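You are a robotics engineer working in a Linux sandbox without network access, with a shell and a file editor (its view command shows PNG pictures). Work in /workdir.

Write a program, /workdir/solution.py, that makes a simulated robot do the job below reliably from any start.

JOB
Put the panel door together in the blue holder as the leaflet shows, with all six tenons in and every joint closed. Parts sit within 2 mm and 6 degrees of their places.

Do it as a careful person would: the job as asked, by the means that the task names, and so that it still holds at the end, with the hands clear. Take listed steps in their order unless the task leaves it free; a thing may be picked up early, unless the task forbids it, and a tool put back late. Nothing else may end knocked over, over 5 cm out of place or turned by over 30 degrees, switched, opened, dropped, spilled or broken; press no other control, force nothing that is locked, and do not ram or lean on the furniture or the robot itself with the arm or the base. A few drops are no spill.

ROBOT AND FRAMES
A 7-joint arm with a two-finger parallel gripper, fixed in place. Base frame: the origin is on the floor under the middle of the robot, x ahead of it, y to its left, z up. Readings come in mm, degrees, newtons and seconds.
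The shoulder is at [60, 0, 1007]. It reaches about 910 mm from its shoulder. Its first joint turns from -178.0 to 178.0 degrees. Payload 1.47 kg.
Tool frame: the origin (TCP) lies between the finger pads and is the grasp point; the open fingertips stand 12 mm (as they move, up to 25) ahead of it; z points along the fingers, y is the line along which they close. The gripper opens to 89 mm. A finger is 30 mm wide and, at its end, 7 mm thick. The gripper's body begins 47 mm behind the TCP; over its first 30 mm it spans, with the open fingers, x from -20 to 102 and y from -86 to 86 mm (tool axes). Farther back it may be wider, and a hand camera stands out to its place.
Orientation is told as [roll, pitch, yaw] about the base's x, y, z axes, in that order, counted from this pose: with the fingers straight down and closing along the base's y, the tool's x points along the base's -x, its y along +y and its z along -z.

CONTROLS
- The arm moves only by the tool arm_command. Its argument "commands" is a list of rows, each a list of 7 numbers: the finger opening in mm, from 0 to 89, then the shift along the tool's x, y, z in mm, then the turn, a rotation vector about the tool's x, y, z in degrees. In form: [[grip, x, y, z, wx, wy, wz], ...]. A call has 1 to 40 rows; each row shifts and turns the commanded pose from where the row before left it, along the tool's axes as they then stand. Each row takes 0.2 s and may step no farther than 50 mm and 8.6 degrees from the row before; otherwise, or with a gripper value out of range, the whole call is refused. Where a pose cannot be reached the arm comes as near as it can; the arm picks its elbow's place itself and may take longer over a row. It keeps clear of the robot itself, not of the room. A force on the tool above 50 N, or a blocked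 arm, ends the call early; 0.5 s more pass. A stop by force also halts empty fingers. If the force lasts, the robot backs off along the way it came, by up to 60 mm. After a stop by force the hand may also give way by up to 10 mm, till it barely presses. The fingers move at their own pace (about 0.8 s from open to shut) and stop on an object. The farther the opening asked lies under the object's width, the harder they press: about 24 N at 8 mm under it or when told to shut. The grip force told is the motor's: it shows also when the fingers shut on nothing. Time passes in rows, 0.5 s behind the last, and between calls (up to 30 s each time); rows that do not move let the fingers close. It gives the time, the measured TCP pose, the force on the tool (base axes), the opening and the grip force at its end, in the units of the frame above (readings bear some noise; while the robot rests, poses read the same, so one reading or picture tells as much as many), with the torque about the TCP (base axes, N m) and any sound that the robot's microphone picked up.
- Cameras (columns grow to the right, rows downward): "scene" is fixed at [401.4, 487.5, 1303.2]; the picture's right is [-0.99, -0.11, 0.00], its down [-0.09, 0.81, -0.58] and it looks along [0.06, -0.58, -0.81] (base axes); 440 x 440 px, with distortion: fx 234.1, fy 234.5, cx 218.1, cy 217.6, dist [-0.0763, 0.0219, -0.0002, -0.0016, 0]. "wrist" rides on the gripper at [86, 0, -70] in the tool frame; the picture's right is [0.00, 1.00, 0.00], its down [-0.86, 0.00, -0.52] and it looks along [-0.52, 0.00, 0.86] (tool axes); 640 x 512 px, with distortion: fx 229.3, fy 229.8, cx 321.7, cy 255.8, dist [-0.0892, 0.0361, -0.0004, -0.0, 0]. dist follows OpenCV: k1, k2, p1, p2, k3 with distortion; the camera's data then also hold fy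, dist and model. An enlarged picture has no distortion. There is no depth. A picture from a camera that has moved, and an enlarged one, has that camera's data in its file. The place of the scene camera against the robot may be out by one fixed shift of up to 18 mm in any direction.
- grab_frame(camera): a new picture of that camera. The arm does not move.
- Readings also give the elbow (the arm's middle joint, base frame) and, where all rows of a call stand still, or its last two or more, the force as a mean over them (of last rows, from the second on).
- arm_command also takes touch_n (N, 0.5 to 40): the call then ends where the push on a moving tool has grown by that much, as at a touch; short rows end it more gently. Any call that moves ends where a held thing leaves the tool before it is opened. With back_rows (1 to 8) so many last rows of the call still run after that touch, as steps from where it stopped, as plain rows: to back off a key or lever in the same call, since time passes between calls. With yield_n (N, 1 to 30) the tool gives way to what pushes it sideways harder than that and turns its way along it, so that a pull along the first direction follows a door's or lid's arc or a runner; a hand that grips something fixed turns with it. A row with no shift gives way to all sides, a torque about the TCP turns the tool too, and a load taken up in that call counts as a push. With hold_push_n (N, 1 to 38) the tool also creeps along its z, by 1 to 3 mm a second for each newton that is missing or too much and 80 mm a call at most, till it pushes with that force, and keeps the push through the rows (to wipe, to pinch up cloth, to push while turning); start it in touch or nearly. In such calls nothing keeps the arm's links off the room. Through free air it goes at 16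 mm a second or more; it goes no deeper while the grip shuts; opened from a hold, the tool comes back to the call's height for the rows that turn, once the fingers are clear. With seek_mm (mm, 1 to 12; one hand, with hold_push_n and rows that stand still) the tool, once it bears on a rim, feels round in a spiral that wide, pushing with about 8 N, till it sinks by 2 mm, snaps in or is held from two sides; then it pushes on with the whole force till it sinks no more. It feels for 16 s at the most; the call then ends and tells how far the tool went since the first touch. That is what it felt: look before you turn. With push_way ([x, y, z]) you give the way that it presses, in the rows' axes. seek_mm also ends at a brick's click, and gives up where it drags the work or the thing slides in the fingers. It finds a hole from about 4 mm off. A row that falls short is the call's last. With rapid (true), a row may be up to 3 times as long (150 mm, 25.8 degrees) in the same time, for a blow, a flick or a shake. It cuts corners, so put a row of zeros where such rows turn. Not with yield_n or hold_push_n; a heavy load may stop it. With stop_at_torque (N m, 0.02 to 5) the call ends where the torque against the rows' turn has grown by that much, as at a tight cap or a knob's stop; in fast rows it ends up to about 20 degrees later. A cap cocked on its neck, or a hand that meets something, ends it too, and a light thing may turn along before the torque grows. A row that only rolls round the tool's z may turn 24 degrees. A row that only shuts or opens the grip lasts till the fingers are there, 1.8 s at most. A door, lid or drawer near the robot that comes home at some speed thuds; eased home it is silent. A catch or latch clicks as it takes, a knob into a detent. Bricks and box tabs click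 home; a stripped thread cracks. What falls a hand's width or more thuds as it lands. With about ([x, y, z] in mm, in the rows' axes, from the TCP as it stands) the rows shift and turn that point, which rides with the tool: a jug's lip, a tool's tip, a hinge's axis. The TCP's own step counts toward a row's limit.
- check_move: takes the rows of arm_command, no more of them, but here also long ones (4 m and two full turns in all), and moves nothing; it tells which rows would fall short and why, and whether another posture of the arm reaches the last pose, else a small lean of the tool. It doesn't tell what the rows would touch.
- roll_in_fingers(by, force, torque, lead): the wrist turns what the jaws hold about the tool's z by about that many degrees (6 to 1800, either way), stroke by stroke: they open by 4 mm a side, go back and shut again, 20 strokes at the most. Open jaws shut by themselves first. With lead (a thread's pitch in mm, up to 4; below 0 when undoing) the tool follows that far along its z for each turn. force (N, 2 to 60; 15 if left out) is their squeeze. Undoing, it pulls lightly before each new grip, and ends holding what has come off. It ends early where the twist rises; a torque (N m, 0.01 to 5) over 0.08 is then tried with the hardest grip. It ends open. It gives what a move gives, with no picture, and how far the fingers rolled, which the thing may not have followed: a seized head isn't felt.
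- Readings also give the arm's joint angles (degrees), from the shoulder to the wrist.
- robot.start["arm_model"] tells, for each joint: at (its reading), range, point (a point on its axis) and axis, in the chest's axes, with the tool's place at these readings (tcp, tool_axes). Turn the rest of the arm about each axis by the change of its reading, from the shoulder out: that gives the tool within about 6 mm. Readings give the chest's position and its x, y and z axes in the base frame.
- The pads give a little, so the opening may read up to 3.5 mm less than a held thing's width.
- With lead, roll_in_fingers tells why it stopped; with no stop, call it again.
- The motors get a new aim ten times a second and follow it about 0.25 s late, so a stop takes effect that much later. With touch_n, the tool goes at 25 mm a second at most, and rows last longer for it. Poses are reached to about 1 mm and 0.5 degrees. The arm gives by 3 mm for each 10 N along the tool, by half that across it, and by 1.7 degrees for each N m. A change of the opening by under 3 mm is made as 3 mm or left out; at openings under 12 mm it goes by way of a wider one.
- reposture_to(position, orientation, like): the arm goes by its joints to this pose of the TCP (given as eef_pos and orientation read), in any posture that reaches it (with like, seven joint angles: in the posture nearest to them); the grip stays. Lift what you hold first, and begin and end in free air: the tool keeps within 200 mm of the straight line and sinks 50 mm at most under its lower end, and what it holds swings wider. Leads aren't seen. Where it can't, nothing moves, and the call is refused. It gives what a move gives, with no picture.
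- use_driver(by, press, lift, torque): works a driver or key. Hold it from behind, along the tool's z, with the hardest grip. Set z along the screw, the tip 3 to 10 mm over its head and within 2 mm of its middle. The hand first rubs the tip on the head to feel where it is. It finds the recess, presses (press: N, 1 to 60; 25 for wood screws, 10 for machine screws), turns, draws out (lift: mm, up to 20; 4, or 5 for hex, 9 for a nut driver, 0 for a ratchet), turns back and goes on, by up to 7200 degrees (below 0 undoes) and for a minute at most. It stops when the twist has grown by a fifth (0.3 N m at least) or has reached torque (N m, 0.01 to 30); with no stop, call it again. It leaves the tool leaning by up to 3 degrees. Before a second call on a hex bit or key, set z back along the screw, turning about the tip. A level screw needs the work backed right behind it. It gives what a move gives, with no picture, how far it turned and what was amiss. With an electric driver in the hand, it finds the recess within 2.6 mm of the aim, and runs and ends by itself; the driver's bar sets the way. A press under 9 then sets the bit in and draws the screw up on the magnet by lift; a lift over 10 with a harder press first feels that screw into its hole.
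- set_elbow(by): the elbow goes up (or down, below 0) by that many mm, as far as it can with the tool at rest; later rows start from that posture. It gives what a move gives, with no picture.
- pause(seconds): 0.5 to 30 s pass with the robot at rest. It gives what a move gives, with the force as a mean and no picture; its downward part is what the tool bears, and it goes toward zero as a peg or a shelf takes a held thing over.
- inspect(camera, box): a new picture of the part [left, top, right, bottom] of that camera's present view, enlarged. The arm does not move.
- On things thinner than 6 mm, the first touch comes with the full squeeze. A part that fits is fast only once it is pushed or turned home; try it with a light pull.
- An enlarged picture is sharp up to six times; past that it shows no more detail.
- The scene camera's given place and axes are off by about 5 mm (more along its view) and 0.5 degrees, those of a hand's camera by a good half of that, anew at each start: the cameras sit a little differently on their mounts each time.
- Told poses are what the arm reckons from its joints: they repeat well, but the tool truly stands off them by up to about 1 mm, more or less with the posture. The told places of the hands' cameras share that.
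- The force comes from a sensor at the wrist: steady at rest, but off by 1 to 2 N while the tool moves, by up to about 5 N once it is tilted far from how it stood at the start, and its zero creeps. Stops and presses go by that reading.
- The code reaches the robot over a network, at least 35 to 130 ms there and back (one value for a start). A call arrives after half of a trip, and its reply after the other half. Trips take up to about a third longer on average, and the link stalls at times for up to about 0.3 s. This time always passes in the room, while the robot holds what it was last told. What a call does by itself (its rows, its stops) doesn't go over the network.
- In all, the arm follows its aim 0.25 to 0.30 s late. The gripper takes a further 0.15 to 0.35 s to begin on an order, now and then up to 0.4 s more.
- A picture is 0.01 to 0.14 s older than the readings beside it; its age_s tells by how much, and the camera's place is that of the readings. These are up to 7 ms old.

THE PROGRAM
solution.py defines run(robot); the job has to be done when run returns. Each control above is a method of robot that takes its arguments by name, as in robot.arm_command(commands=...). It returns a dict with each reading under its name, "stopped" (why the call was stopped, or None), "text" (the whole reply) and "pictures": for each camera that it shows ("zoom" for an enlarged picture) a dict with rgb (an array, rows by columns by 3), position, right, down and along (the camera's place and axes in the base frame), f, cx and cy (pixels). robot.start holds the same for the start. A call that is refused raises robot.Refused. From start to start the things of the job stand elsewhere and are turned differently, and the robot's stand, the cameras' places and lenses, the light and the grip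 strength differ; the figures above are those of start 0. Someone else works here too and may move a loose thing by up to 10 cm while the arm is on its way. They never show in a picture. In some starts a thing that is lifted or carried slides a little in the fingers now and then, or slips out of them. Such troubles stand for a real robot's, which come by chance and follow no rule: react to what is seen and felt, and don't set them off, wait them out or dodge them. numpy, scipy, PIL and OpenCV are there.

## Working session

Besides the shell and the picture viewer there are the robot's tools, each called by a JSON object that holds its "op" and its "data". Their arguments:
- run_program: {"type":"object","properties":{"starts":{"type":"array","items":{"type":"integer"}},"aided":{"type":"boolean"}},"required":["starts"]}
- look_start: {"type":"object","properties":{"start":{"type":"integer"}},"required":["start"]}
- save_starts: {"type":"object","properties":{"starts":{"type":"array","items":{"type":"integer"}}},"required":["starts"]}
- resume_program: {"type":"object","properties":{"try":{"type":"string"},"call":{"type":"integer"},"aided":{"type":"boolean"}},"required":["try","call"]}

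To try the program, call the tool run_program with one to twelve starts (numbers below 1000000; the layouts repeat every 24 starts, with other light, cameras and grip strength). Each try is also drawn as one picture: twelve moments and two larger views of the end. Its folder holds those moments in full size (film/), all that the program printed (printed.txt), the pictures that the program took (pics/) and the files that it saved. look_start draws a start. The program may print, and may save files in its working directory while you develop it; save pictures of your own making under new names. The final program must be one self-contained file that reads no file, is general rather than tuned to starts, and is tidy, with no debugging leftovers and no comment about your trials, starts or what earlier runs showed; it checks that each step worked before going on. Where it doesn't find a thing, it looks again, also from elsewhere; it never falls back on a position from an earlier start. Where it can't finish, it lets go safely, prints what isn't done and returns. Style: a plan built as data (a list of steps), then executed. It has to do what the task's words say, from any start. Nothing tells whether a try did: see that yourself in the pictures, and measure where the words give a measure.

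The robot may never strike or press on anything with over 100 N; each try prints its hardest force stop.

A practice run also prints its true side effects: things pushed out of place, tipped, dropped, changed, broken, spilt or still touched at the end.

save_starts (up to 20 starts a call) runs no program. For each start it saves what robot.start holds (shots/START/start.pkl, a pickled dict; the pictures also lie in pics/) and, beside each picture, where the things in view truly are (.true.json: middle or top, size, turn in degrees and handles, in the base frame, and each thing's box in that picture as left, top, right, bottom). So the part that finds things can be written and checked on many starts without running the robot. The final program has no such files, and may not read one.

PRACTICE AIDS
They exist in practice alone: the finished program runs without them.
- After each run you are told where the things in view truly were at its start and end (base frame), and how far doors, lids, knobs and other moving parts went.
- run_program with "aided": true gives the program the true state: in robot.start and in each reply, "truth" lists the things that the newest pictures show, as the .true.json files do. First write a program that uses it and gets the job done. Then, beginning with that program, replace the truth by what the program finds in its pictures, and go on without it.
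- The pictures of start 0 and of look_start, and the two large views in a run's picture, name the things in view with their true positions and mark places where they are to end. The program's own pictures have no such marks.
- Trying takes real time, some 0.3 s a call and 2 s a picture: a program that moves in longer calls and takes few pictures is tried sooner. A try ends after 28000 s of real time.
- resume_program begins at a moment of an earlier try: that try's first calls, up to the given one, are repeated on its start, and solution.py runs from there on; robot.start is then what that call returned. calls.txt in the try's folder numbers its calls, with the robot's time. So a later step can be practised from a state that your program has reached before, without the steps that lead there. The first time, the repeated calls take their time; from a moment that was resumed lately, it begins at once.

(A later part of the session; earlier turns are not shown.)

{"op": "run_program", "data": {"starts": [84,85,86,87,88,89,90,91], "aided": true}}

```text
start 84: the program ran to its end; ended at 726 s after 377 calls; force stops 0; side effects: none; picture: runs/021_start84/film.png
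truly, at the start (base frame, mm): door stile middle [510.0, 30.0, 769.0], turned -90.0 degrees; door stile middle [435.0, 30.0, 769.0], turned -90.0 degrees; end rail middle [518.0, 383.0, 811.0], turned 99.0 degrees; middle rail middle [635.0, 270.0, 811.0], turned -174.0 degrees; end rail middle [614.0, 410.0, 811.0], turned -164.0 degrees; loose tenon middle [420.0, 365.0, 767.0], turned -90.0 degrees; loose tenon middle [420.0, 315.0, 767.0], turned -90.0 degrees; loose tenon middle [420.0, 265.0, 767.0], turned -90.0 degrees; loose tenon middle [475.0, 365.0, 767.0], turned -90.0 degrees; loose tenon middle [475.0, 315.0, 767.0], turned -90.0 degrees; loose tenon middle [475.0, 265.0, 767.0], turned -90.0 degrees; door panel middle [482.0, -270.0, 818.0], turned -90.0 degrees; door panel middle [582.0, -270.0, 818.0], turned -90.0 degrees; door parts board middle [545.0, 30.0, 755.0], turned -90.0 degrees; door holder middle [605.0, 30.0, 763.0], turned -90.0 degrees
truly, at the end (base frame, mm): door stile middle [605.0, 30.0, 779.0], turned -90.0 degrees; door stile middle [605.0, 29.0, 944.0], turned -90.0 degrees; end rail middle [606.0, -121.0, 861.0], turned 91.0 degrees; middle rail middle [605.0, 30.0, 862.0], turned -90.0 degrees; end rail middle [605.0, 179.0, 861.0], turned -90.0 degrees; door panel middle [605.0, -45.0, 861.0], turned -90.0 degrees; door panel middle [605.0, 104.0, 861.0], turned 90.0 degrees; door holder middle [605.0, 30.0, 763.0], turned -90.0 degrees; door parts board middle [545.0, 30.0, 755.0], turned -90.0 degrees
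Setback: the panel slipped out of the fingers.
The door is put together.

start 85: the program ran to its end; ended at 773 s after 389 calls; force stops 0; side effects: none; picture: runs/021_start85/film.png
truly, at the start (base frame, mm): door stile middle [460.0, 130.0, 769.0], turned -90.0 degrees; door stile middle [385.0, 130.0, 769.0], turned -90.0 degrees; end rail middle [435.0, 557.0, 802.0], turned -142.0 degrees; middle rail middle [545.0, 501.0, 811.0], turned 24.0 degrees; end rail middle [613.0, 356.0, 811.0], turned 27.0 degrees; loose tenon middle [370.0, 465.0, 767.0], turned -90.0 degrees; loose tenon middle [370.0, 415.0, 767.0], turned -90.0 degrees; loose tenon middle [370.0, 365.0, 767.0], turned -90.0 degrees; loose tenon middle [425.0, 465.0, 767.0], turned -90.0 degrees; loose tenon middle [425.0, 415.0, 767.0], turned -90.0 degrees; loose tenon middle [425.0, 365.0, 767.0], turned -90.0 degrees; door panel middle [432.0, -170.0, 818.0], turned -90.0 degrees; door panel middle [532.0, -170.0, 818.0], turned -90.0 degrees
truly, at the end (base frame, mm): door stile middle [555.0, 130.0, 779.0], turned -90.0 degrees; door stile middle [556.0, 130.0, 944.0], turned -90.0 degrees; end rail middle [555.0, 280.0, 861.0], turned -90.0 degrees; middle rail middle [556.0, 130.0, 861.0], turned 90.0 degrees; end rail middle [556.0, -20.0, 861.0], turned 90.0 degrees; door panel middle [556.0, 55.0, 861.0], turned 90.0 degrees; door panel middle [555.0, 205.0, 861.0], turned 90.0 degrees; door parts board middle [495.0, 130.0, 755.0], turned -90.0 degrees; door holder middle [555.0, 130.0, 763.0], turned -90.0 degrees
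The door is put together.

start 86: the program ran to its end; ended at 996 s after 463 calls; force stops 0; side effects: none; picture: runs/021_start86/film.png
truly, at the start (base frame, mm): door stile middle [560.0, 30.0, 769.0], turned -90.0 degrees; door stile middle [485.0, 30.0, 769.0], turned -90.0 degrees; end rail middle [729.0, 119.0, 811.0], turned -145.0 degrees; middle rail middle [648.0, 399.0, 811.0], turned 4.0 degrees; end rail middle [640.0, 266.0, 811.0], turned -176.0 degrees; loose tenon middle [470.0, 365.0, 767.0], turned -90.0 degrees; loose tenon middle [470.0, 315.0, 767.0], turned -90.0 degrees; loose tenon middle [470.0, 265.0, 767.0], turned -90.0 degrees; loose tenon middle [525.0, 365.0, 767.0], turned -90.0 degrees; loose tenon middle [525.0, 315.0, 767.0], turned -90.0 degrees; loose tenon middle [525.0, 265.0, 767.0], turned -90.0 degrees; door panel middle [532.0, -270.0, 818.0], turned -90.0 degrees; door panel middle [632.0, -270.0, 818.0], turned -90.0 degrees; door parts board middle [595.0, 30.0, 755.0], turned -90.0 degrees; door holder middle [655.0, 30.0, 763.0], turned -90.0 degrees
truly, at the end (base frame, mm): door stile middle [656.0, 30.0, 779.0], turned -90.0 degrees; door stile middle [656.0, 30.0, 944.0], turned -90.0 degrees; end rail middle [656.0, 180.0, 861.0], turned -90.0 degrees; middle rail middle [656.0, 30.0, 861.0], turned 90.0 degrees; end rail middle [655.0, -120.0, 861.0], turned 90.0 degrees; door panel middle [656.0, -44.0, 861.0], turned -90.0 degrees; door panel middle [656.0, 105.0, 861.0], turned -90.0 degrees; door holder middle [655.0, 30.0, 763.0], turned -90.0 degrees; door parts board middle [595.0, 30.0, 755.0], turned -90.0 degrees
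Setback: the panel slipped out of the fingers.
Setback: the panel is not where it was.
The door is put together.

start 87: the program ran to its end; ended at 734 s after 328 calls; force stops 0; side effects: dr panel is still touched; picture: runs/021_start87/film.png
truly, at the start (base frame, mm): door stile middle [460.0, -20.0, 769.0], turned -90.0 degrees; door stile middle [385.0, -20.0, 769.0], turned -90.0 degrees; end rail middle [455.0, 396.0, 802.0], turned 2.0 degrees; middle rail middle [589.0, 213.0, 811.0], turned 148.0 degrees; end rail middle [684.0, 251.0, 802.0], turned 99.0 degrees; loose tenon middle [370.0, 315.0, 767.0], turned -90.0 degrees; loose tenon middle [370.0, 265.0, 767.0], turned -90.0 degrees; loose tenon middle [370.0, 215.0, 767.0], turned -90.0 degrees; loose tenon middle [425.0, 315.0, 767.0], turned -90.0 degrees; loose tenon middle [425.0, 265.0, 767.0], turned -90.0 degrees; loose tenon middle [425.0, 215.0, 767.0], turned -90.0 degrees; door panel middle [432.0, -320.0, 818.0], turned -90.0 degrees; door panel middle [532.0, -320.0, 818.0], turned -90.0 degrees
truly, at the end (base frame, mm): door stile middle [555.0, -20.0, 779.0], turned -90.0 degrees; door stile middle [385.0, -20.0, 769.0], turned -90.0 degrees; end rail middle [556.0, 130.0, 861.0], turned -90.0 degrees; middle rail middle [555.0, -20.0, 861.0], turned 91.0 degrees; end rail middle [555.0, -169.0, 861.0], turned 90.0 degrees; loose tenon middle [419.0, 244.0, 779.0], turned -90.0 degrees; loose tenon middle [425.0, 315.0, 767.0], turned -90.0 degrees; loose tenon middle [425.0, 265.0, 767.0], turned -90.0 degrees; door panel middle [488.0, -320.0, 811.0], turned -90.0 degrees; door panel middle [548.0, -320.0, 841.0], turned -90.0 degrees; blue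 t-shirt middle [562.0, -582.0, 758.0], its own corners (two of the hem, then the upper outer ends) [[412.0, -697.0, 742.0], [495.0, -571.0, 765.0], [445.0, -644.0, 746.0], [324.0, -617.0, 747.0]], the middle of its top edge [426.0, -455.0, 742.0], 25% lying open; door holder middle [555.0, -20.0, 763.0], turned -90.0 degrees; door parts board middle [495.0, -20.0, 755.0], turned -90.0 degrees; door leaflet middle [822.0, -28.0, 873.0], turned -83.0 degrees
Setback: the arm was stopped on its way (stopped in row 6: the held thing left the tool; the commanded pose is now the measured one).
Setback: the tenon slipped out of the fingers.
Setback: the arm was stopped on its way (stopped in row 8: the held thing left the tool; the commanded pose is now the measured one).
Setback: the panel slipped out of the fingers.
Setback: the panel is not where it was.
 line 2065, in h
    fn(s, *a, **k); return g(s, *a, **k)
                           ~^^^^^^^^^^^^
  File "solution.py", line 1739, in fit_part
    felt = self.insert(goal, seat, 12)
  File "solution.py", line 1884, in insert
    self.place.travel(self.planner.within_reach(over(goal, HOVER)))
    ~~~~~~~~~~~~~~~~~^^^^^^^^^^^^^^^^^^^^^^^^^^^^^^^^^^^^^^^^^^^^^^
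  File "solution.py", line 2121, in _dtravel
    s.arm.follow(path[:n]); _log('DROP', j.held.shape.name, 'row', n, 'of', len(path), (s.arm.tool @ j.grip)[:3, 3])
                 ~~~~^^^^
TypeError: 'NoneType' object is not subscriptable

start 88: the program ran to its end; ended at 942 s after 471 calls; force stops 0; side effects: none; picture: runs/021_start88/film.png
truly, at the start (base frame, mm): door stile middle [460.0, 130.0, 769.0], turned -90.0 degrees; door stile middle [385.0, 130.0, 769.0], turned -90.0 degrees; end rail middle [331.0, 348.0, 811.0], turned -136.0 degrees; middle rail middle [601.0, 495.0, 811.0], turned -77.0 degrees; end rail middle [686.0, 465.0, 802.0], turned 74.0 degrees; loose tenon middle [370.0, 465.0, 767.0], turned -90.0 degrees; loose tenon middle [370.0, 415.0, 767.0], turned -90.0 degrees; loose tenon middle [370.0, 365.0, 767.0], turned -90.0 degrees; loose tenon middle [425.0, 465.0, 767.0], turned -90.0 degrees; loose tenon middle [425.0, 415.0, 767.0], turned -90.0 degrees; loose tenon middle [425.0, 365.0, 767.0], turned -90.0 degrees; door panel middle [432.0, -170.0, 818.0], turned -90.0 degrees; door panel middle [533.0, -170.0, 818.0], turned -90.0 degrees; door parts board middle [495.0, 130.0, 755.0], turned -90.0 degrees; door holder middle [555.0, 130.0, 763.0], turned -90.0 degrees
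truly, at the end (base frame, mm): door stile middle [555.0, 130.0, 779.0], turned -90.0 degrees; door stile middle [556.0, 130.0, 944.0], turned -90.0 degrees; end rail middle [555.0, 280.0, 861.0], turned -89.0 degrees; middle rail middle [555.0, 129.0, 861.0], turned -91.0 degrees; end rail middle [555.0, -21.0, 861.0], turned 90.0 degrees; door panel middle [555.0, 54.0, 861.0], turned 90.0 degrees; door panel middle [555.0, 205.0, 861.0], turned -90.0 degrees; door holder middle [555.0, 130.0, 763.0], turned -90.0 degrees; door parts board middle [495.0, 130.0, 755.0], turned -90.0 degrees
Setback: the panel slipped out of the fingers.
Setback: the stile slipped out of the fingers.
The door is put together.

start 89: the program ran to its end; ended at 1485 s after 547 calls; force stops 0; side effects: none; picture: runs/021_start89/film.png
truly, at the start (base frame, mm): door stile middle [560.0, -20.0, 769.0], turned -90.0 degrees; door stile middle [485.0, -20.0, 769.0], turned -90.0 degrees; end rail middle [724.0, 402.0, 802.0], turned -22.0 degrees; middle rail middle [735.0, 202.0, 811.0], turned -152.0 degrees; end rail middle [626.0, 204.0, 811.0], turned 0.0 degrees; loose tenon middle [470.0, 315.0, 767.0], turned -90.0 degrees; loose tenon middle [470.0, 265.0, 767.0], turned -90.0 degrees; loose tenon middle [470.0, 215.0, 767.0], turned -90.0 degrees; loose tenon middle [525.0, 315.0, 767.0], turned -90.0 degrees; loose tenon middle [525.0, 265.0, 767.0], turned -90.0 degrees; loose tenon middle [525.0, 215.0, 767.0], turned -90.0 degrees; door panel middle [532.0, -320.0, 818.0], turned -90.0 degrees; door panel middle [633.0, -320.0, 818.0], turned -90.0 degrees; door parts board middle [595.0, -20.0, 755.0], turned -90.0 degrees
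truly, at the end (base frame, mm): door stile middle [656.0, -19.0, 779.0], turned -90.0 degrees; door stile middle [485.0, -20.0, 769.0], turned -90.0 degrees; end rail middle [656.0, 130.0, 861.0], turned -90.0 degrees; middle rail middle [656.0, -19.0, 861.0], turned 90.0 degrees; end rail middle [655.0, -169.0, 861.0], turned 90.0 degrees; loose tenon middle [470.0, 215.0, 767.0], turned -90.0 degrees; loose tenon middle [525.0, 265.0, 767.0], turned -90.0 degrees; loose tenon middle [525.0, 215.0, 767.0], turned -90.0 degrees; door panel middle [586.0, -320.0, 813.0], turned -90.0 degrees; door panel middle [640.0, -320.0, 818.0], turned -90.0 degrees; door holder middle [655.0, -20.0, 763.0], turned -90.0 degrees; blue t-shirt middle [662.0, -582.0, 758.0], its own corners (two of the hem, then the upper outer ends) [[512.0, -697.0, 742.0], [595.0, -571.0, 765.0], [545.0, -644.0, 746.0], [424.0, -617.0, 747.0]], the middle of its top edge [526.0, -454.0, 742.0], 25% lying open; door parts board middle [595.0, -20.0, 755.0], turned -90.0 degrees; door leaflet middle [906.0, 10.0, 873.0], turned -91.0 degrees
Setback: the panel slipped out of the fingers.
Setback: the panel is not where it was.
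Setback: the panel has been moved.
Setback: the panel has been moved.
Setback: the panel is not where it was.
Setback: no panel is in sight.
Setback: the panel has been moved.
Setback: there is no free way for the hand.
Setback: there is no free way for the hand.
Not done: two panels down the grooves.
Not done: three tenons into the rails.
Not done: upper stile onto the tenons.
Not done: closing the joints.

start 90: the program ran to its end; ended at 1083 s after 497 calls; force stops 0; side effects: none; picture: runs/021_start90/film.png
truly, at the start (base frame, mm): door stile middle [560.0, -20.0, 769.0], turned -90.0 degrees; door stile middle [485.0, -20.0, 769.0], turned -90.0 degrees; end rail middle [733.0, 70.0, 811.0], turned -56.0 degrees; middle rail middle [751.0, 214.0, 811.0], turned -178.0 degrees; end rail middle [846.0, 339.0, 760.0], turned -169.0 degrees; loose tenon middle [470.0, 315.0, 767.0], turned -90.0 degrees; loose tenon middle [470.0, 265.0, 767.0], turned -90.0 degrees; loose tenon middle [470.0, 215.0, 767.0], turned -90.0 degrees; loose tenon middle [525.0, 315.0, 767.0], turned -90.0 degrees; loose tenon middle [525.0, 265.0, 767.0], turned -90.0 degrees; loose tenon middle [525.0, 215.0, 767.0], turned -90.0 degrees; door panel middle [532.0, -320.0, 818.0], turned -90.0 degrees; door panel middle [632.0, -320.0, 818.0], turned -90.0 degrees; door parts board middle [595.0, -20.0, 755.0], turned -90.0 degrees; door holder middle [655.0, -20.0, 763.0], turned -90.0 degrees
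truly, at the end (base frame, mm): door stile middle [656.0, -20.0, 779.0], turned -90.0 degrees; door stile middle [656.0, -20.0, 944.0], turned -90.0 degrees; end rail middle [655.0, -170.0, 861.0], turned 90.0 degrees; middle rail middle [655.0, -19.0, 861.0], turned 90.0 degrees; end rail middle [656.0, 131.0, 861.0], turned -90.0 degrees; door panel middle [656.0, 55.0, 861.0], turned 90.0 degrees; door panel middle [655.0, -94.0, 861.0], turned 90.0 degrees; door parts board middle [595.0, -20.0, 755.0], turned -90.0 degrees; door holder middle [655.0, -20.0, 763.0], turned -90.0 degrees
Setback: the panel slipped out of the fingers.
Setback: the arm was stopped on its way (stopped in row 20: the held thing left the tool; the commanded pose is now the measured one).
Setback: the panel slipped out of the fingers.
The door is put together.

start 91: the program ran to its end; ended at 1017 s after 439 calls; force stops 0; side effects: none; picture: runs/021_start91/film.png
truly, at the start (base frame, mm): door stile middle [510.0, 80.0, 769.0], turned -90.0 degrees; door stile middle [435.0, 80.0, 769.0], turned -90.0 degrees; end rail middle [682.0, 223.0, 811.0], turned -42.0 degrees; middle rail middle [736.0, 441.0, 802.0], turned 107.0 degrees; end rail middle [652.0, 435.0, 811.0], turned 107.0 degrees; loose tenon middle [420.0, 415.0, 767.0], turned -90.0 degrees; loose tenon middle [420.0, 365.0, 767.0], turned -90.0 degrees; loose tenon middle [420.0, 315.0, 767.0], turned -90.0 degrees; loose tenon middle [475.0, 415.0, 767.0], turned -90.0 degrees; loose tenon middle [475.0, 365.0, 767.0], turned -90.0 degrees; loose tenon middle [475.0, 315.0, 767.0], turned -90.0 degrees; door panel middle [482.0, -220.0, 818.0], turned -90.0 degrees; door panel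 middle [582.0, -220.0, 818.0], turned -90.0 degrees; door holder middle [605.0, 80.0, 763.0], turned -90.0 degrees; door parts board middle [545.0, 80.0, 755.0], turned -90.0 degrees
truly, at the end (base frame, mm): door stile middle [605.0, 80.0, 779.0], turned -90.0 degrees; door stile middle [435.0, 80.0, 769.0], turned -90.0 degrees; end rail middle [605.0, -70.0, 861.0], turned 90.0 degrees; middle rail middle [605.0, 80.0, 861.0], turned 90.0 degrees; end rail middle [605.0, 230.0, 861.0], turned -90.0 degrees; loose tenon middle [420.0, 315.0, 767.0], turned -90.0 degrees; loose tenon middle [475.0, 365.0, 767.0], turned -90.0 degrees; loose tenon middle [475.0, 315.0, 767.0], turned -90.0 degrees; door panel middle [514.0, -52.0, 758.0], turned 90.0 degrees; door panel middle [605.0, 4.0, 861.0], turned 90.0 degrees
Setback: the panel slipped out of the fingers.
Setback: the panel has been moved.
Setback: no panel can be taken as it lies.
Setback: no panel can be taken as it lies.
Setback: no panel can be taken as it lies.
Setback: no panel can be taken as it lies.
Setback: no panel can be taken as it lies.
Setback: no panel can be taken as it lies.
Setback: no panel can be taken as it lies.
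Setback: no panel can be taken as it lies.
Not done: two panels down the grooves.
Not done: three tenons into the rails.
Not done: upper stile onto the tenons.
Not done: closing the joints.
```

```bash
cd /workdir/dev; cat lg.sh; for r in 87 89 91 86 90 88 84; do echo == $r; grep -n -E "DROP|SCOOP|DRAG|PARK|SETBACK|STOCK|TRUTH door panel|FIT panel" ../runs/021_start$r/log.txt | cut -c1-230 | sed -n '1,200p' | awk '/FIT panel/{f=1} f' | head -24; done
```

```text
#!/bin/bash
# lg.sh run from to [grep -v pattern]
awk -v a=$2 -v b=$3 '$1+0>=a && $1+0<=b' /workdir/runs/$1/log.txt | grep -v -E "${4:-zzzz}" | sed -E 's/ +/ /g; s/\[ /[/g; s/stopped in row/row/' | cut -c1-${W:-170}
== 87
244:235   489 FIT panel@[ 432.  -320.2  818.4] yaw-90 tilt2.1 -> [-75.    0.  101.5] w6 lean 2/0 cost 0.3 [ 0.  0. 54.]
252:248   517 TRUTH door panel [ 430. -321.  853.] {'yaw': -90.0, 'tilt': 0}
254:249   519 TRUTH door panel [ 485. -320.  813.] {'yaw': -90.0, 'tilt': 51}
255:249   519 TRUTH door panel [ 540. -320.  818.] {'yaw': -90.0, 'tilt': 5}
258:249   519 SETBACK the arm was stopped on its way (stopped in row 8: the held thing left the tool; the commanded pose is now the measured one)
259:250   520 SETBACK the panel slipped out of the fingers
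264:278   598 STOCK [555.55 -19.43 758.53] True ['panel@[ 532.1 -320.1  818. ] yaw-90 tilt1.9', 'stile@[385.4 -19.5 768.5] yaw90 tilt180.0', 'panel@[ 485.3 -319.9  813.7] yaw90 tilt129.4'] 13
265:278   598 FIT panel@[ 532.1 -320.1  818. ] yaw-90 tilt1.9 -> [-75.    0.  101.5] w6 lean 2/0 cost 1.4 [ 0.  0. 60.]
272:287   620 SETBACK the panel is not where it was
278:315   701 STOCK [555.55 -19.43 758.53] True ['stile@[385.4 -19.5 768.5] yaw90 tilt180.0', 'panel@[ 485.3 -319.9  813.7] yaw90 tilt129.4', 'panel@[ 539.4 -320.   818.8] yaw-90 tilt4.7'] 13
279:315   701 FIT panel@[ 539.4 -320.   818.8] yaw-90 tilt4.7 -> [-75.    0.  101.5] w6 lean 5/0 cost 1.4 [ 0.  0. 60.]
286:328   734 TRUTH door panel [ 488. -320.  811.] {'yaw': -90.0, 'tilt': 54}
287:328   734 TRUTH door panel [ 548. -320.  841.] {'yaw': -90.0, 'tilt': 4}
313:    s.arm.follow(path[:n]); _log('DROP', j.held.shape.name, 'row', n, 'of', len(path), (s.arm.tool @ j.grip)[:3, 3])
== 89
225:198   406 FIT panel@[ 532.4 -320.3  818.6] yaw-90 tilt2.1 -> [-75.    0.  101.5] w6 lean 2/0 cost 0.3 [ 0.  0. 54.]
233:211   429 TRUTH door panel [ 530. -320.  852.] {'yaw': -90.0, 'tilt': 1}
235:212   431 TRUTH door panel [ 530. -320.  948.] {'yaw': -90.0, 'tilt': 1}
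236:212   431 DROP panel row 3 of 32 [ 530.55 -319.36  948.11]
237:213   432 TRUTH door panel [ 585. -320.  813.] {'yaw': -90.0, 'tilt': 51}
238:213   432 TRUTH door panel [ 640. -320.  818.] {'yaw': -90.0, 'tilt': 5}
240:216   436 SETBACK the panel slipped out of the fingers
245:244   504 STOCK [655.74 -19.01 758.94] True ['panel@[ 632.7 -320.1  817.6] yaw-90 tilt1.9', 'stile@[485.6 -19.2 768.9] yaw90 tilt180.0', 'panel@[612.2 450.4 806.4] yaw-0 tilt6.1'] 13
246:244   504 FIT panel@[ 632.7 -320.1  817.6] yaw-90 tilt1.9 -> [-75.    0.  101.5] w6 lean 2/0 cost 0.3 [ 0.  0. 54.]
253:253   524 SETBACK the panel is not where it was
258:301   685 STOCK [655.74 -19.01 758.94] True ['stile@[485.6 -19.2 768.9] yaw90 tilt180.0', 'panel@[612.2 450.4 806.4] yaw-0 tilt6.1'] 12
259:301   685 SCOOP panel@[612.2 450.4 806.4] yaw-0 tilt6.1 contact [-25.   0.  58.] open 16.6 lean 4 -> [ 533.3  -319.24  817.94]
262:305   709 SETBACK the panel has been moved
280:355   861 STOCK [655.74 -19.01 758.94] True ['stile@[485.7 -19.2 769. ] yaw90 tilt180.0', 'panel@[612.  451.1 804.6] yaw180 tilt6.5'] 12
281:355   861 SCOOP panel@[612.  451.1 804.6] yaw180 tilt6.5 contact [25.  0. 58.] open 16.6 lean 4 -> [ 533.3  -319.24  817.94]
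284:359   895 SETBACK the panel has been moved
290:403  1030 STOCK [655.74 -19.01 758.94] True ['stile@[485.7 -19.2 769. ] yaw90 tilt180.0', 'panel@[612.1 450.3 806.4] yaw-0 tilt6.1'] 12
291:403  1030 FIT panel@[612.1 450.3 806.4] yaw-0 tilt6.1 -> [-75.    0.  101.5] w6 lean 32/30 cost 5.5 [21.58  0.   64.1 ]
298:412  1074 SETBACK the panel is not where it was
304:453  1185 STOCK [655.74 -19.01 758.94] True ['stile@[485.7 -19.2 769. ] yaw90 tilt180.0'] 11
305:453  1185 SETBACK no panel is in sight
324:492  1342 STOCK [655.74 -19.01 758.94] True ['stile@[485.6 -19.2 768.9] yaw90 tilt180.0', 'panel@[612.1 450.3 805.5] yaw-0 tilt6.2', 'panel@[ 585.4 -319.6  814.5] yaw90 tilt129.5'] 13
325:492  1342 SCOOP panel@[612.1 450.3 805.5] yaw-0 tilt6.2 contact [-25.   0.  58.] open 16.6 lean 4 -> [ 533.3  -319.24  817.94]
328:496  1350 SETBACK the panel has been moved
== 91
221:202   400 FIT panel@[ 483.4 -218.7  819.6] yaw-90 tilt2.2 -> [ 75.    0.  101.5] w6 lean 2/0 cost 0.3 [ 0.  0. 54.]
229:215   423 TRUTH door panel [ 482. -220.  853.] {'yaw': -90.0, 'tilt': 1}
231:216   426 TRUTH door panel [ 536. -152. 1019.] {'yaw': -28.0, 'tilt': 1}
232:216   426 DROP panel row 13 of 31 [ 536.38 -151.77 1019.08]
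235:217   428 TRUTH door panel [514. -52. 758.] {'yaw': 90.0, 'tilt': 95}
236:217   428 TRUTH door panel [ 589. -220.  818.] {'yaw': -90.0, 'tilt': 5}
237:220   431 SETBACK the panel slipped out of the fingers
242:248   495 STOCK [605.82  82.03 758.44] True ['panel@[ 583.3 -218.6  819.3] yaw-90 tilt2.0', 'stile@[435.6  81.5 768.5] yaw90 tilt180.0', 'panel@[ 590.5 -218.4  819.1] yaw90 tilt4.6'] 13
243:248   495 SCOOP panel@[ 583.3 -218.6  819.3] yaw-90 tilt2.0 contact [ 0.    0.   66.75] open 13.5 lean 12 -> [ 484.26 -218.55  817.44]
246:252   512 SETBACK the panel has been moved
252:284   618 STOCK [605.82  82.03 758.44] True ['stile@[435.6  81.5 768.5] yaw90 tilt180.0', 'panel@[ 590.5 -218.4  819.1] yaw90 tilt4.6', 'panel@[514.4 -50.7 758.4] yaw90 tilt85.1'] 13
253:284   618 FIT panel@[ 590.5 -218.4  819.1] yaw90 tilt4.6 -> [ 75.    0.  101.5] w6 lean 5/0 cost 0.4 [-0.  0. 54.]
260:297   649 TRUTH door panel [ 590. -220.  853.] {'yaw': -90.0, 'tilt': 5}
262:298   656 TRUTH door panel [ 604.    6. 1032.] {'yaw': 89.0, 'tilt': 0}
265:303   660 TRUTH door panel [605.   5. 995.] {'yaw': 90.0, 'tilt': 0}
267:307   665 TRUTH door panel [605.   4. 989.] {'yaw': 90.0, 'tilt': 0}
270:309   668 TRUTH door panel [605.   4. 983.] {'yaw': 90.0, 'tilt': 0}
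272:310   669 TRUTH door panel [605.   4. 979.] {'yaw': 90.0, 'tilt': 0}
275:311   678 TRUTH door panel [605.   4. 861.] {'yaw': 90.0, 'tilt': 0}
281:318   688 SETBACK no panel can be taken as it lies
282:330   706 STOCK [605.82  82.03 758.44] True ['stile@[435.6  81.5 768.5] yaw90 tilt180.0', 'panel@[514.4 -50.7 758.4] yaw90 tilt85.1'] 13
283:330   706 SETBACK no panel can be taken as it lies
284:342   732 STOCK [605.82  82.03 758.44] True ['stile@[435.6  81.5 768.5] yaw90 tilt180.0', 'panel@[514.4 -50.7 758.4] yaw90 tilt85.1'] 13
285:342   732 SETBACK no panel can be taken as it lies
== 86
232:208   422 FIT panel@[ 532.3 -269.7  818.4] yaw-90 tilt2.1 -> [ 75.    0.  101.5] w6 lean 2/0 cost 0.3 [ 0.  0. 54.]
240:221   446 TRUTH door panel [ 531. -270.  853.] {'yaw': -90.0, 'tilt': 1}
242:222   450 TRUTH door panel [ 655.  -44. 1033.] {'yaw': -90.0, 'tilt': 0}
245:227   454 TRUTH door panel [655. -45. 995.] {'yaw': -90.0, 'tilt': 0}
247:228   456 TRUTH door panel [655. -44. 990.] {'yaw': -90.0, 'tilt': 0}
251:231   460 TRUTH door panel [655. -45. 979.] {'yaw': -90.0, 'tilt': 0}
254:232   468 TRUTH door panel [656. -44. 861.] {'yaw': -90.0, 'tilt': 0}
260:239   484 FIT panel@[ 632.5 -269.9  817.6] yaw-90 tilt1.9 -> [-75.    0.  101.5] w6 lean 2/0 cost 0.3 [ 0.  0. 54.]
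268:252   508 TRUTH door panel [ 630. -270.  852.] {'yaw': -90.0, 'tilt': 0}
270:253   510 TRUTH door panel [ 625. -252. 1033.] {'yaw': -83.0, 'tilt': 0}
271:253   510 DROP panel row 6 of 32 [ 625.25 -252.21 1032.84]
272:254   511 TRUTH door panel [ 702. -245.  765.] {'yaw': -84.0, 'tilt': 102}
274:257   515 SETBACK the panel slipped out of the fingers
279:281   597 STOCK [655.42  30.83 758.6 ] True ['stile@[485.3  30.8 768.6] yaw90 tilt180.0', 'panel@[ 702.3 -244.7  764.6] yaw96 tilt77.7'] 13
280:281   597 SCOOP panel@[ 702.3 -244.7  764.6] yaw96 tilt77.7 contact [-25.   0.  58.] open 34.8 lean 38 -> [ 532.92 -269.38  817.6 ]
284:289   622 TRUTH door panel [ 710. -245.  767.] {'yaw': -84.0, 'tilt': 107}
286:290   628 TRUTH door panel [ 739. -244.  848.] {'yaw': -85.0, 'tilt': 142}
329:295   641 TRUTH door panel [ 535. -256.  885.] {'yaw': 90.0, 'tilt': 176}
332:298   645 TRUTH door panel [ 533. -257.  847.] {'yaw': 90.0, 'tilt': 176}
334:299   646 TRUTH door panel [ 534. -257.  840.] {'yaw': 90.0, 'tilt': 176}
336:300   648 TRUTH door panel [ 534. -257.  836.] {'yaw': 90.0, 'tilt': 176}
339:301   650 TRUTH door panel [ 534. -256.  822.] {'yaw': 90.0, 'tilt': 176}
342:302   652 TRUTH door panel [ 534. -252.  818.] {'yaw': 90.0, 'tilt': 180}
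345:304   653 FIT panel@[ 534.  -269.   817.8] yaw-90 tilt0.0 -> [-75.    0.  101.5] w6 lean 0/0 cost 0.3 [ 0.  0. 54.]
== 90
235:207   408 FIT panel@[ 532.6 -319.9  818.9] yaw-90 tilt2.2 -> [-75.    0.  101.5] w6 lean 2/0 cost 0.3 [ 0.  0. 54.]
243:220   436 TRUTH door panel [ 530. -320.  853.] {'yaw': -90.0, 'tilt': 1}
245:221   443 TRUTH door panel [ 657.   54. 1033.] {'yaw': 90.0, 'tilt': 0}
248:226   447 TRUTH door panel [655.  54. 995.] {'yaw': 90.0, 'tilt': 0}
250:230   452 TRUTH door panel [656.  55. 990.] {'yaw': 90.0, 'tilt': 0}
252:231   454 TRUTH door panel [656.  55. 986.] {'yaw': 90.0, 'tilt': 0}
255:233   456 TRUTH door panel [656.  55. 979.] {'yaw': 90.0, 'tilt': 0}
258:234   465 TRUTH door panel [656.  55. 861.] {'yaw': 90.0, 'tilt': 0}
264:241   476 FIT panel@[ 632.6 -320.   818.4] yaw-90 tilt2.0 -> [ 75.    0.  101.5] w6 lean 2/0 cost 0.3 [ 0.  0. 54.]
272:254   500 TRUTH door panel [ 630. -320.  853.] {'yaw': -90.0, 'tilt': 0}
274:255   501 TRUTH door panel [ 613. -311.  979.] {'yaw': -90.0, 'tilt': 0}
275:255   501 DROP panel row 4 of 13 [ 612.91 -310.94  978.83]
276:256   502 TRUTH door panel [ 539. -311.  774.] {'yaw': -90.0, 'tilt': 90}
278:259   506 SETBACK the panel slipped out of the fingers
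283:283   583 STOCK [655.81 -19.53 758.5 ] True ['stile@[485.6 -19.5 768.5] yaw90 tilt180.0', 'panel@[ 539.3 -310.4  774.9] yaw-90 tilt90.2'] 13
284:283   583 SCOOP panel@[ 539.3 -310.4  774.9] yaw-90 tilt90.2 contact [ 0.  0. 58.] open 30.7 lean 55 -> [ 533.47 -319.79  817.5 ]
290:293   608 TRUTH door panel [ 543. -311.  778.] {'yaw': -89.0, 'tilt': 87}
292:294   613 TRUTH door panel [ 557. -309.  860.] {'yaw': -90.0, 'tilt': 55}
332:299   640 TRUTH door panel [ 581. -379.  771.] {'yaw': 180.0, 'tilt': 113}
334:299   640 SETBACK the arm was stopped on its way (stopped in row 20: the held thing left the tool; the commanded pose is now the measured one)
335:300   641 SETBACK the panel slipped out of the fingers
342:329   740 STOCK [655.81 -19.53 758.5 ] True ['stile@[485.6 -19.5 768.5] yaw90 tilt180.0', 'panel@[ 581.6 -377.7  771.9] yaw-0 tilt65.3'] 13
343:329   740 SCOOP panel@[ 581.6 -377.7  771.9] yaw-0 tilt65.3 contact [ 0.  0. 58.] open 27.1 lean 35 -> [ 533.47 -319.79  817.5 ]
347:337   760 TRUTH door panel [ 582. -387.  772.] {'yaw': 180.0, 'tilt': 116}
== 88
252:194   372 FIT panel@[ 432.6 -170.5  818.2] yaw-90 tilt2.0 -> [ 75.    0.  101.5] w6 lean 2/0 cost 0.3 [ 0.  0. 54.]
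260:207   396 TRUTH door panel [ 430. -170.  853.] {'yaw': -90.0, 'tilt': 0}
262:208   403 TRUTH door panel [ 555.   54. 1033.] {'yaw': 90.0, 'tilt': 0}
265:213   406 TRUTH door panel [554.  54. 995.] {'yaw': 90.0, 'tilt': 0}
267:217   411 TRUTH door panel [556.  54. 989.] {'yaw': 90.0, 'tilt': 0}
273:221   424 TRUTH door panel [555.  53. 861.] {'yaw': 90.0, 'tilt': 0}
279:227   433 TRUTH door panel [558.  53. 861.] {'yaw': 90.0, 'tilt': 2}
280:228   434 FIT panel@[ 532.6 -170.1  818. ] yaw-90 tilt1.9 -> [-75.    0.  101.5] w6 lean 2/0 cost 0.3 [ 0.  0. 54.]
288:241   456 TRUTH door panel [ 531. -170.  853.] {'yaw': -90.0, 'tilt': 1}
290:242   458 TRUTH door panel [ 531. -170.  997.] {'yaw': -90.0, 'tilt': 0}
291:242   458 DROP panel row 4 of 32 [ 531.01 -170.67  995.71]
292:243   460 TRUTH door panel [ 608. -170.  764.] {'yaw': -90.0, 'tilt': 102}
294:246   463 SETBACK the panel slipped out of the fingers
299:270   545 STOCK [555.34 130.8  757.88] True ['stile@[385.5 130.  767.9] yaw90 tilt180.0', 'panel@[ 608.  -170.   763.3] yaw90 tilt102.8'] 13
300:270   545 SCOOP panel@[ 608.  -170.   763.3] yaw90 tilt102.8 contact [  0.   0. -58.] open 24.1 lean 52 -> [ 433.24 -169.57  816.88]
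306:280   568 TRUTH door panel [ 611. -171.  767.] {'yaw': -89.0, 'tilt': 107}
308:281   573 TRUTH door panel [ 624. -170.  834.] {'yaw': -89.0, 'tilt': 127}
312:286   582 TRUTH door panel [ 435. -170.  881.] {'yaw': 90.0, 'tilt': 180}
315:291   586 TRUTH door panel [ 433. -169.  844.] {'yaw': 90.0, 'tilt': 180}
324:297   594 FIT panel@[ 435.  -169.9  818.2] yaw-90 tilt180.0 -> [-75.    0.  101.5] w6 lean 0/0 cost 0.3 [  0.   0. -54.]
331:309   620 TRUTH door panel [ 436. -169.  818.] {'yaw': 90.0, 'tilt': 180}
333:310   622 TRUTH door panel [ 436. -168.  841.] {'yaw': 90.0, 'tilt': 180}
335:311   629 TRUTH door panel [ 555.  202. 1022.] {'yaw': -90.0, 'tilt': 180}
352:320   639 TRUTH door panel [557. 204. 995.] {'yaw': -90.0, 'tilt': 180}
== 84
221:194   365 FIT panel@[ 482.7 -268.9  819.6] yaw-90 tilt2.0 -> [ 75.    0.  101.5] w6 lean 2/0 cost 0.3 [ 0.  0. 54.]
229:207   389 TRUTH door panel [ 482. -270.  853.] {'yaw': -90.0, 'tilt': 2}
231:208   392 TRUTH door panel [ 606.  -45. 1033.] {'yaw': -90.0, 'tilt': 0}
232:208   392 DROP panel row 12 of 13 [ 605.5   -43.45 1032.44]
233:209   394 TRUTH door panel [605. -45. 861.] {'yaw': -90.0, 'tilt': 0}
235:212   397 SETBACK the panel slipped out of the fingers
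242:236   444 STOCK [605.26  31.81 758.52] True ['panel@[ 582.5 -268.7  819. ] yaw-90 tilt2.0', 'stile@[435.1  31.3 768.5] yaw90 tilt180.0', 'panel@[605.4 -43.2 861.4] yaw-90 tilt0.0'] 13
243:236   444 FIT panel@[ 582.5 -268.7  819. ] yaw-90 tilt2.0 -> [-75.    0.  101.5] w6 lean 2/0 cost 0.3 [ 0.  0. 54.]
251:249   469 TRUTH door panel [ 582. -270.  854.] {'yaw': -90.0, 'tilt': 2}
253:250   476 TRUTH door panel [ 605.  104. 1033.] {'yaw': 90.0, 'tilt': 0}
256:255   480 TRUTH door panel [605. 103. 995.] {'yaw': 90.0, 'tilt': 0}
258:259   485 TRUTH door panel [605. 104. 988.] {'yaw': 90.0, 'tilt': 0}
264:263   498 TRUTH door panel [605. 105. 861.] {'yaw': 90.0, 'tilt': 0}
```

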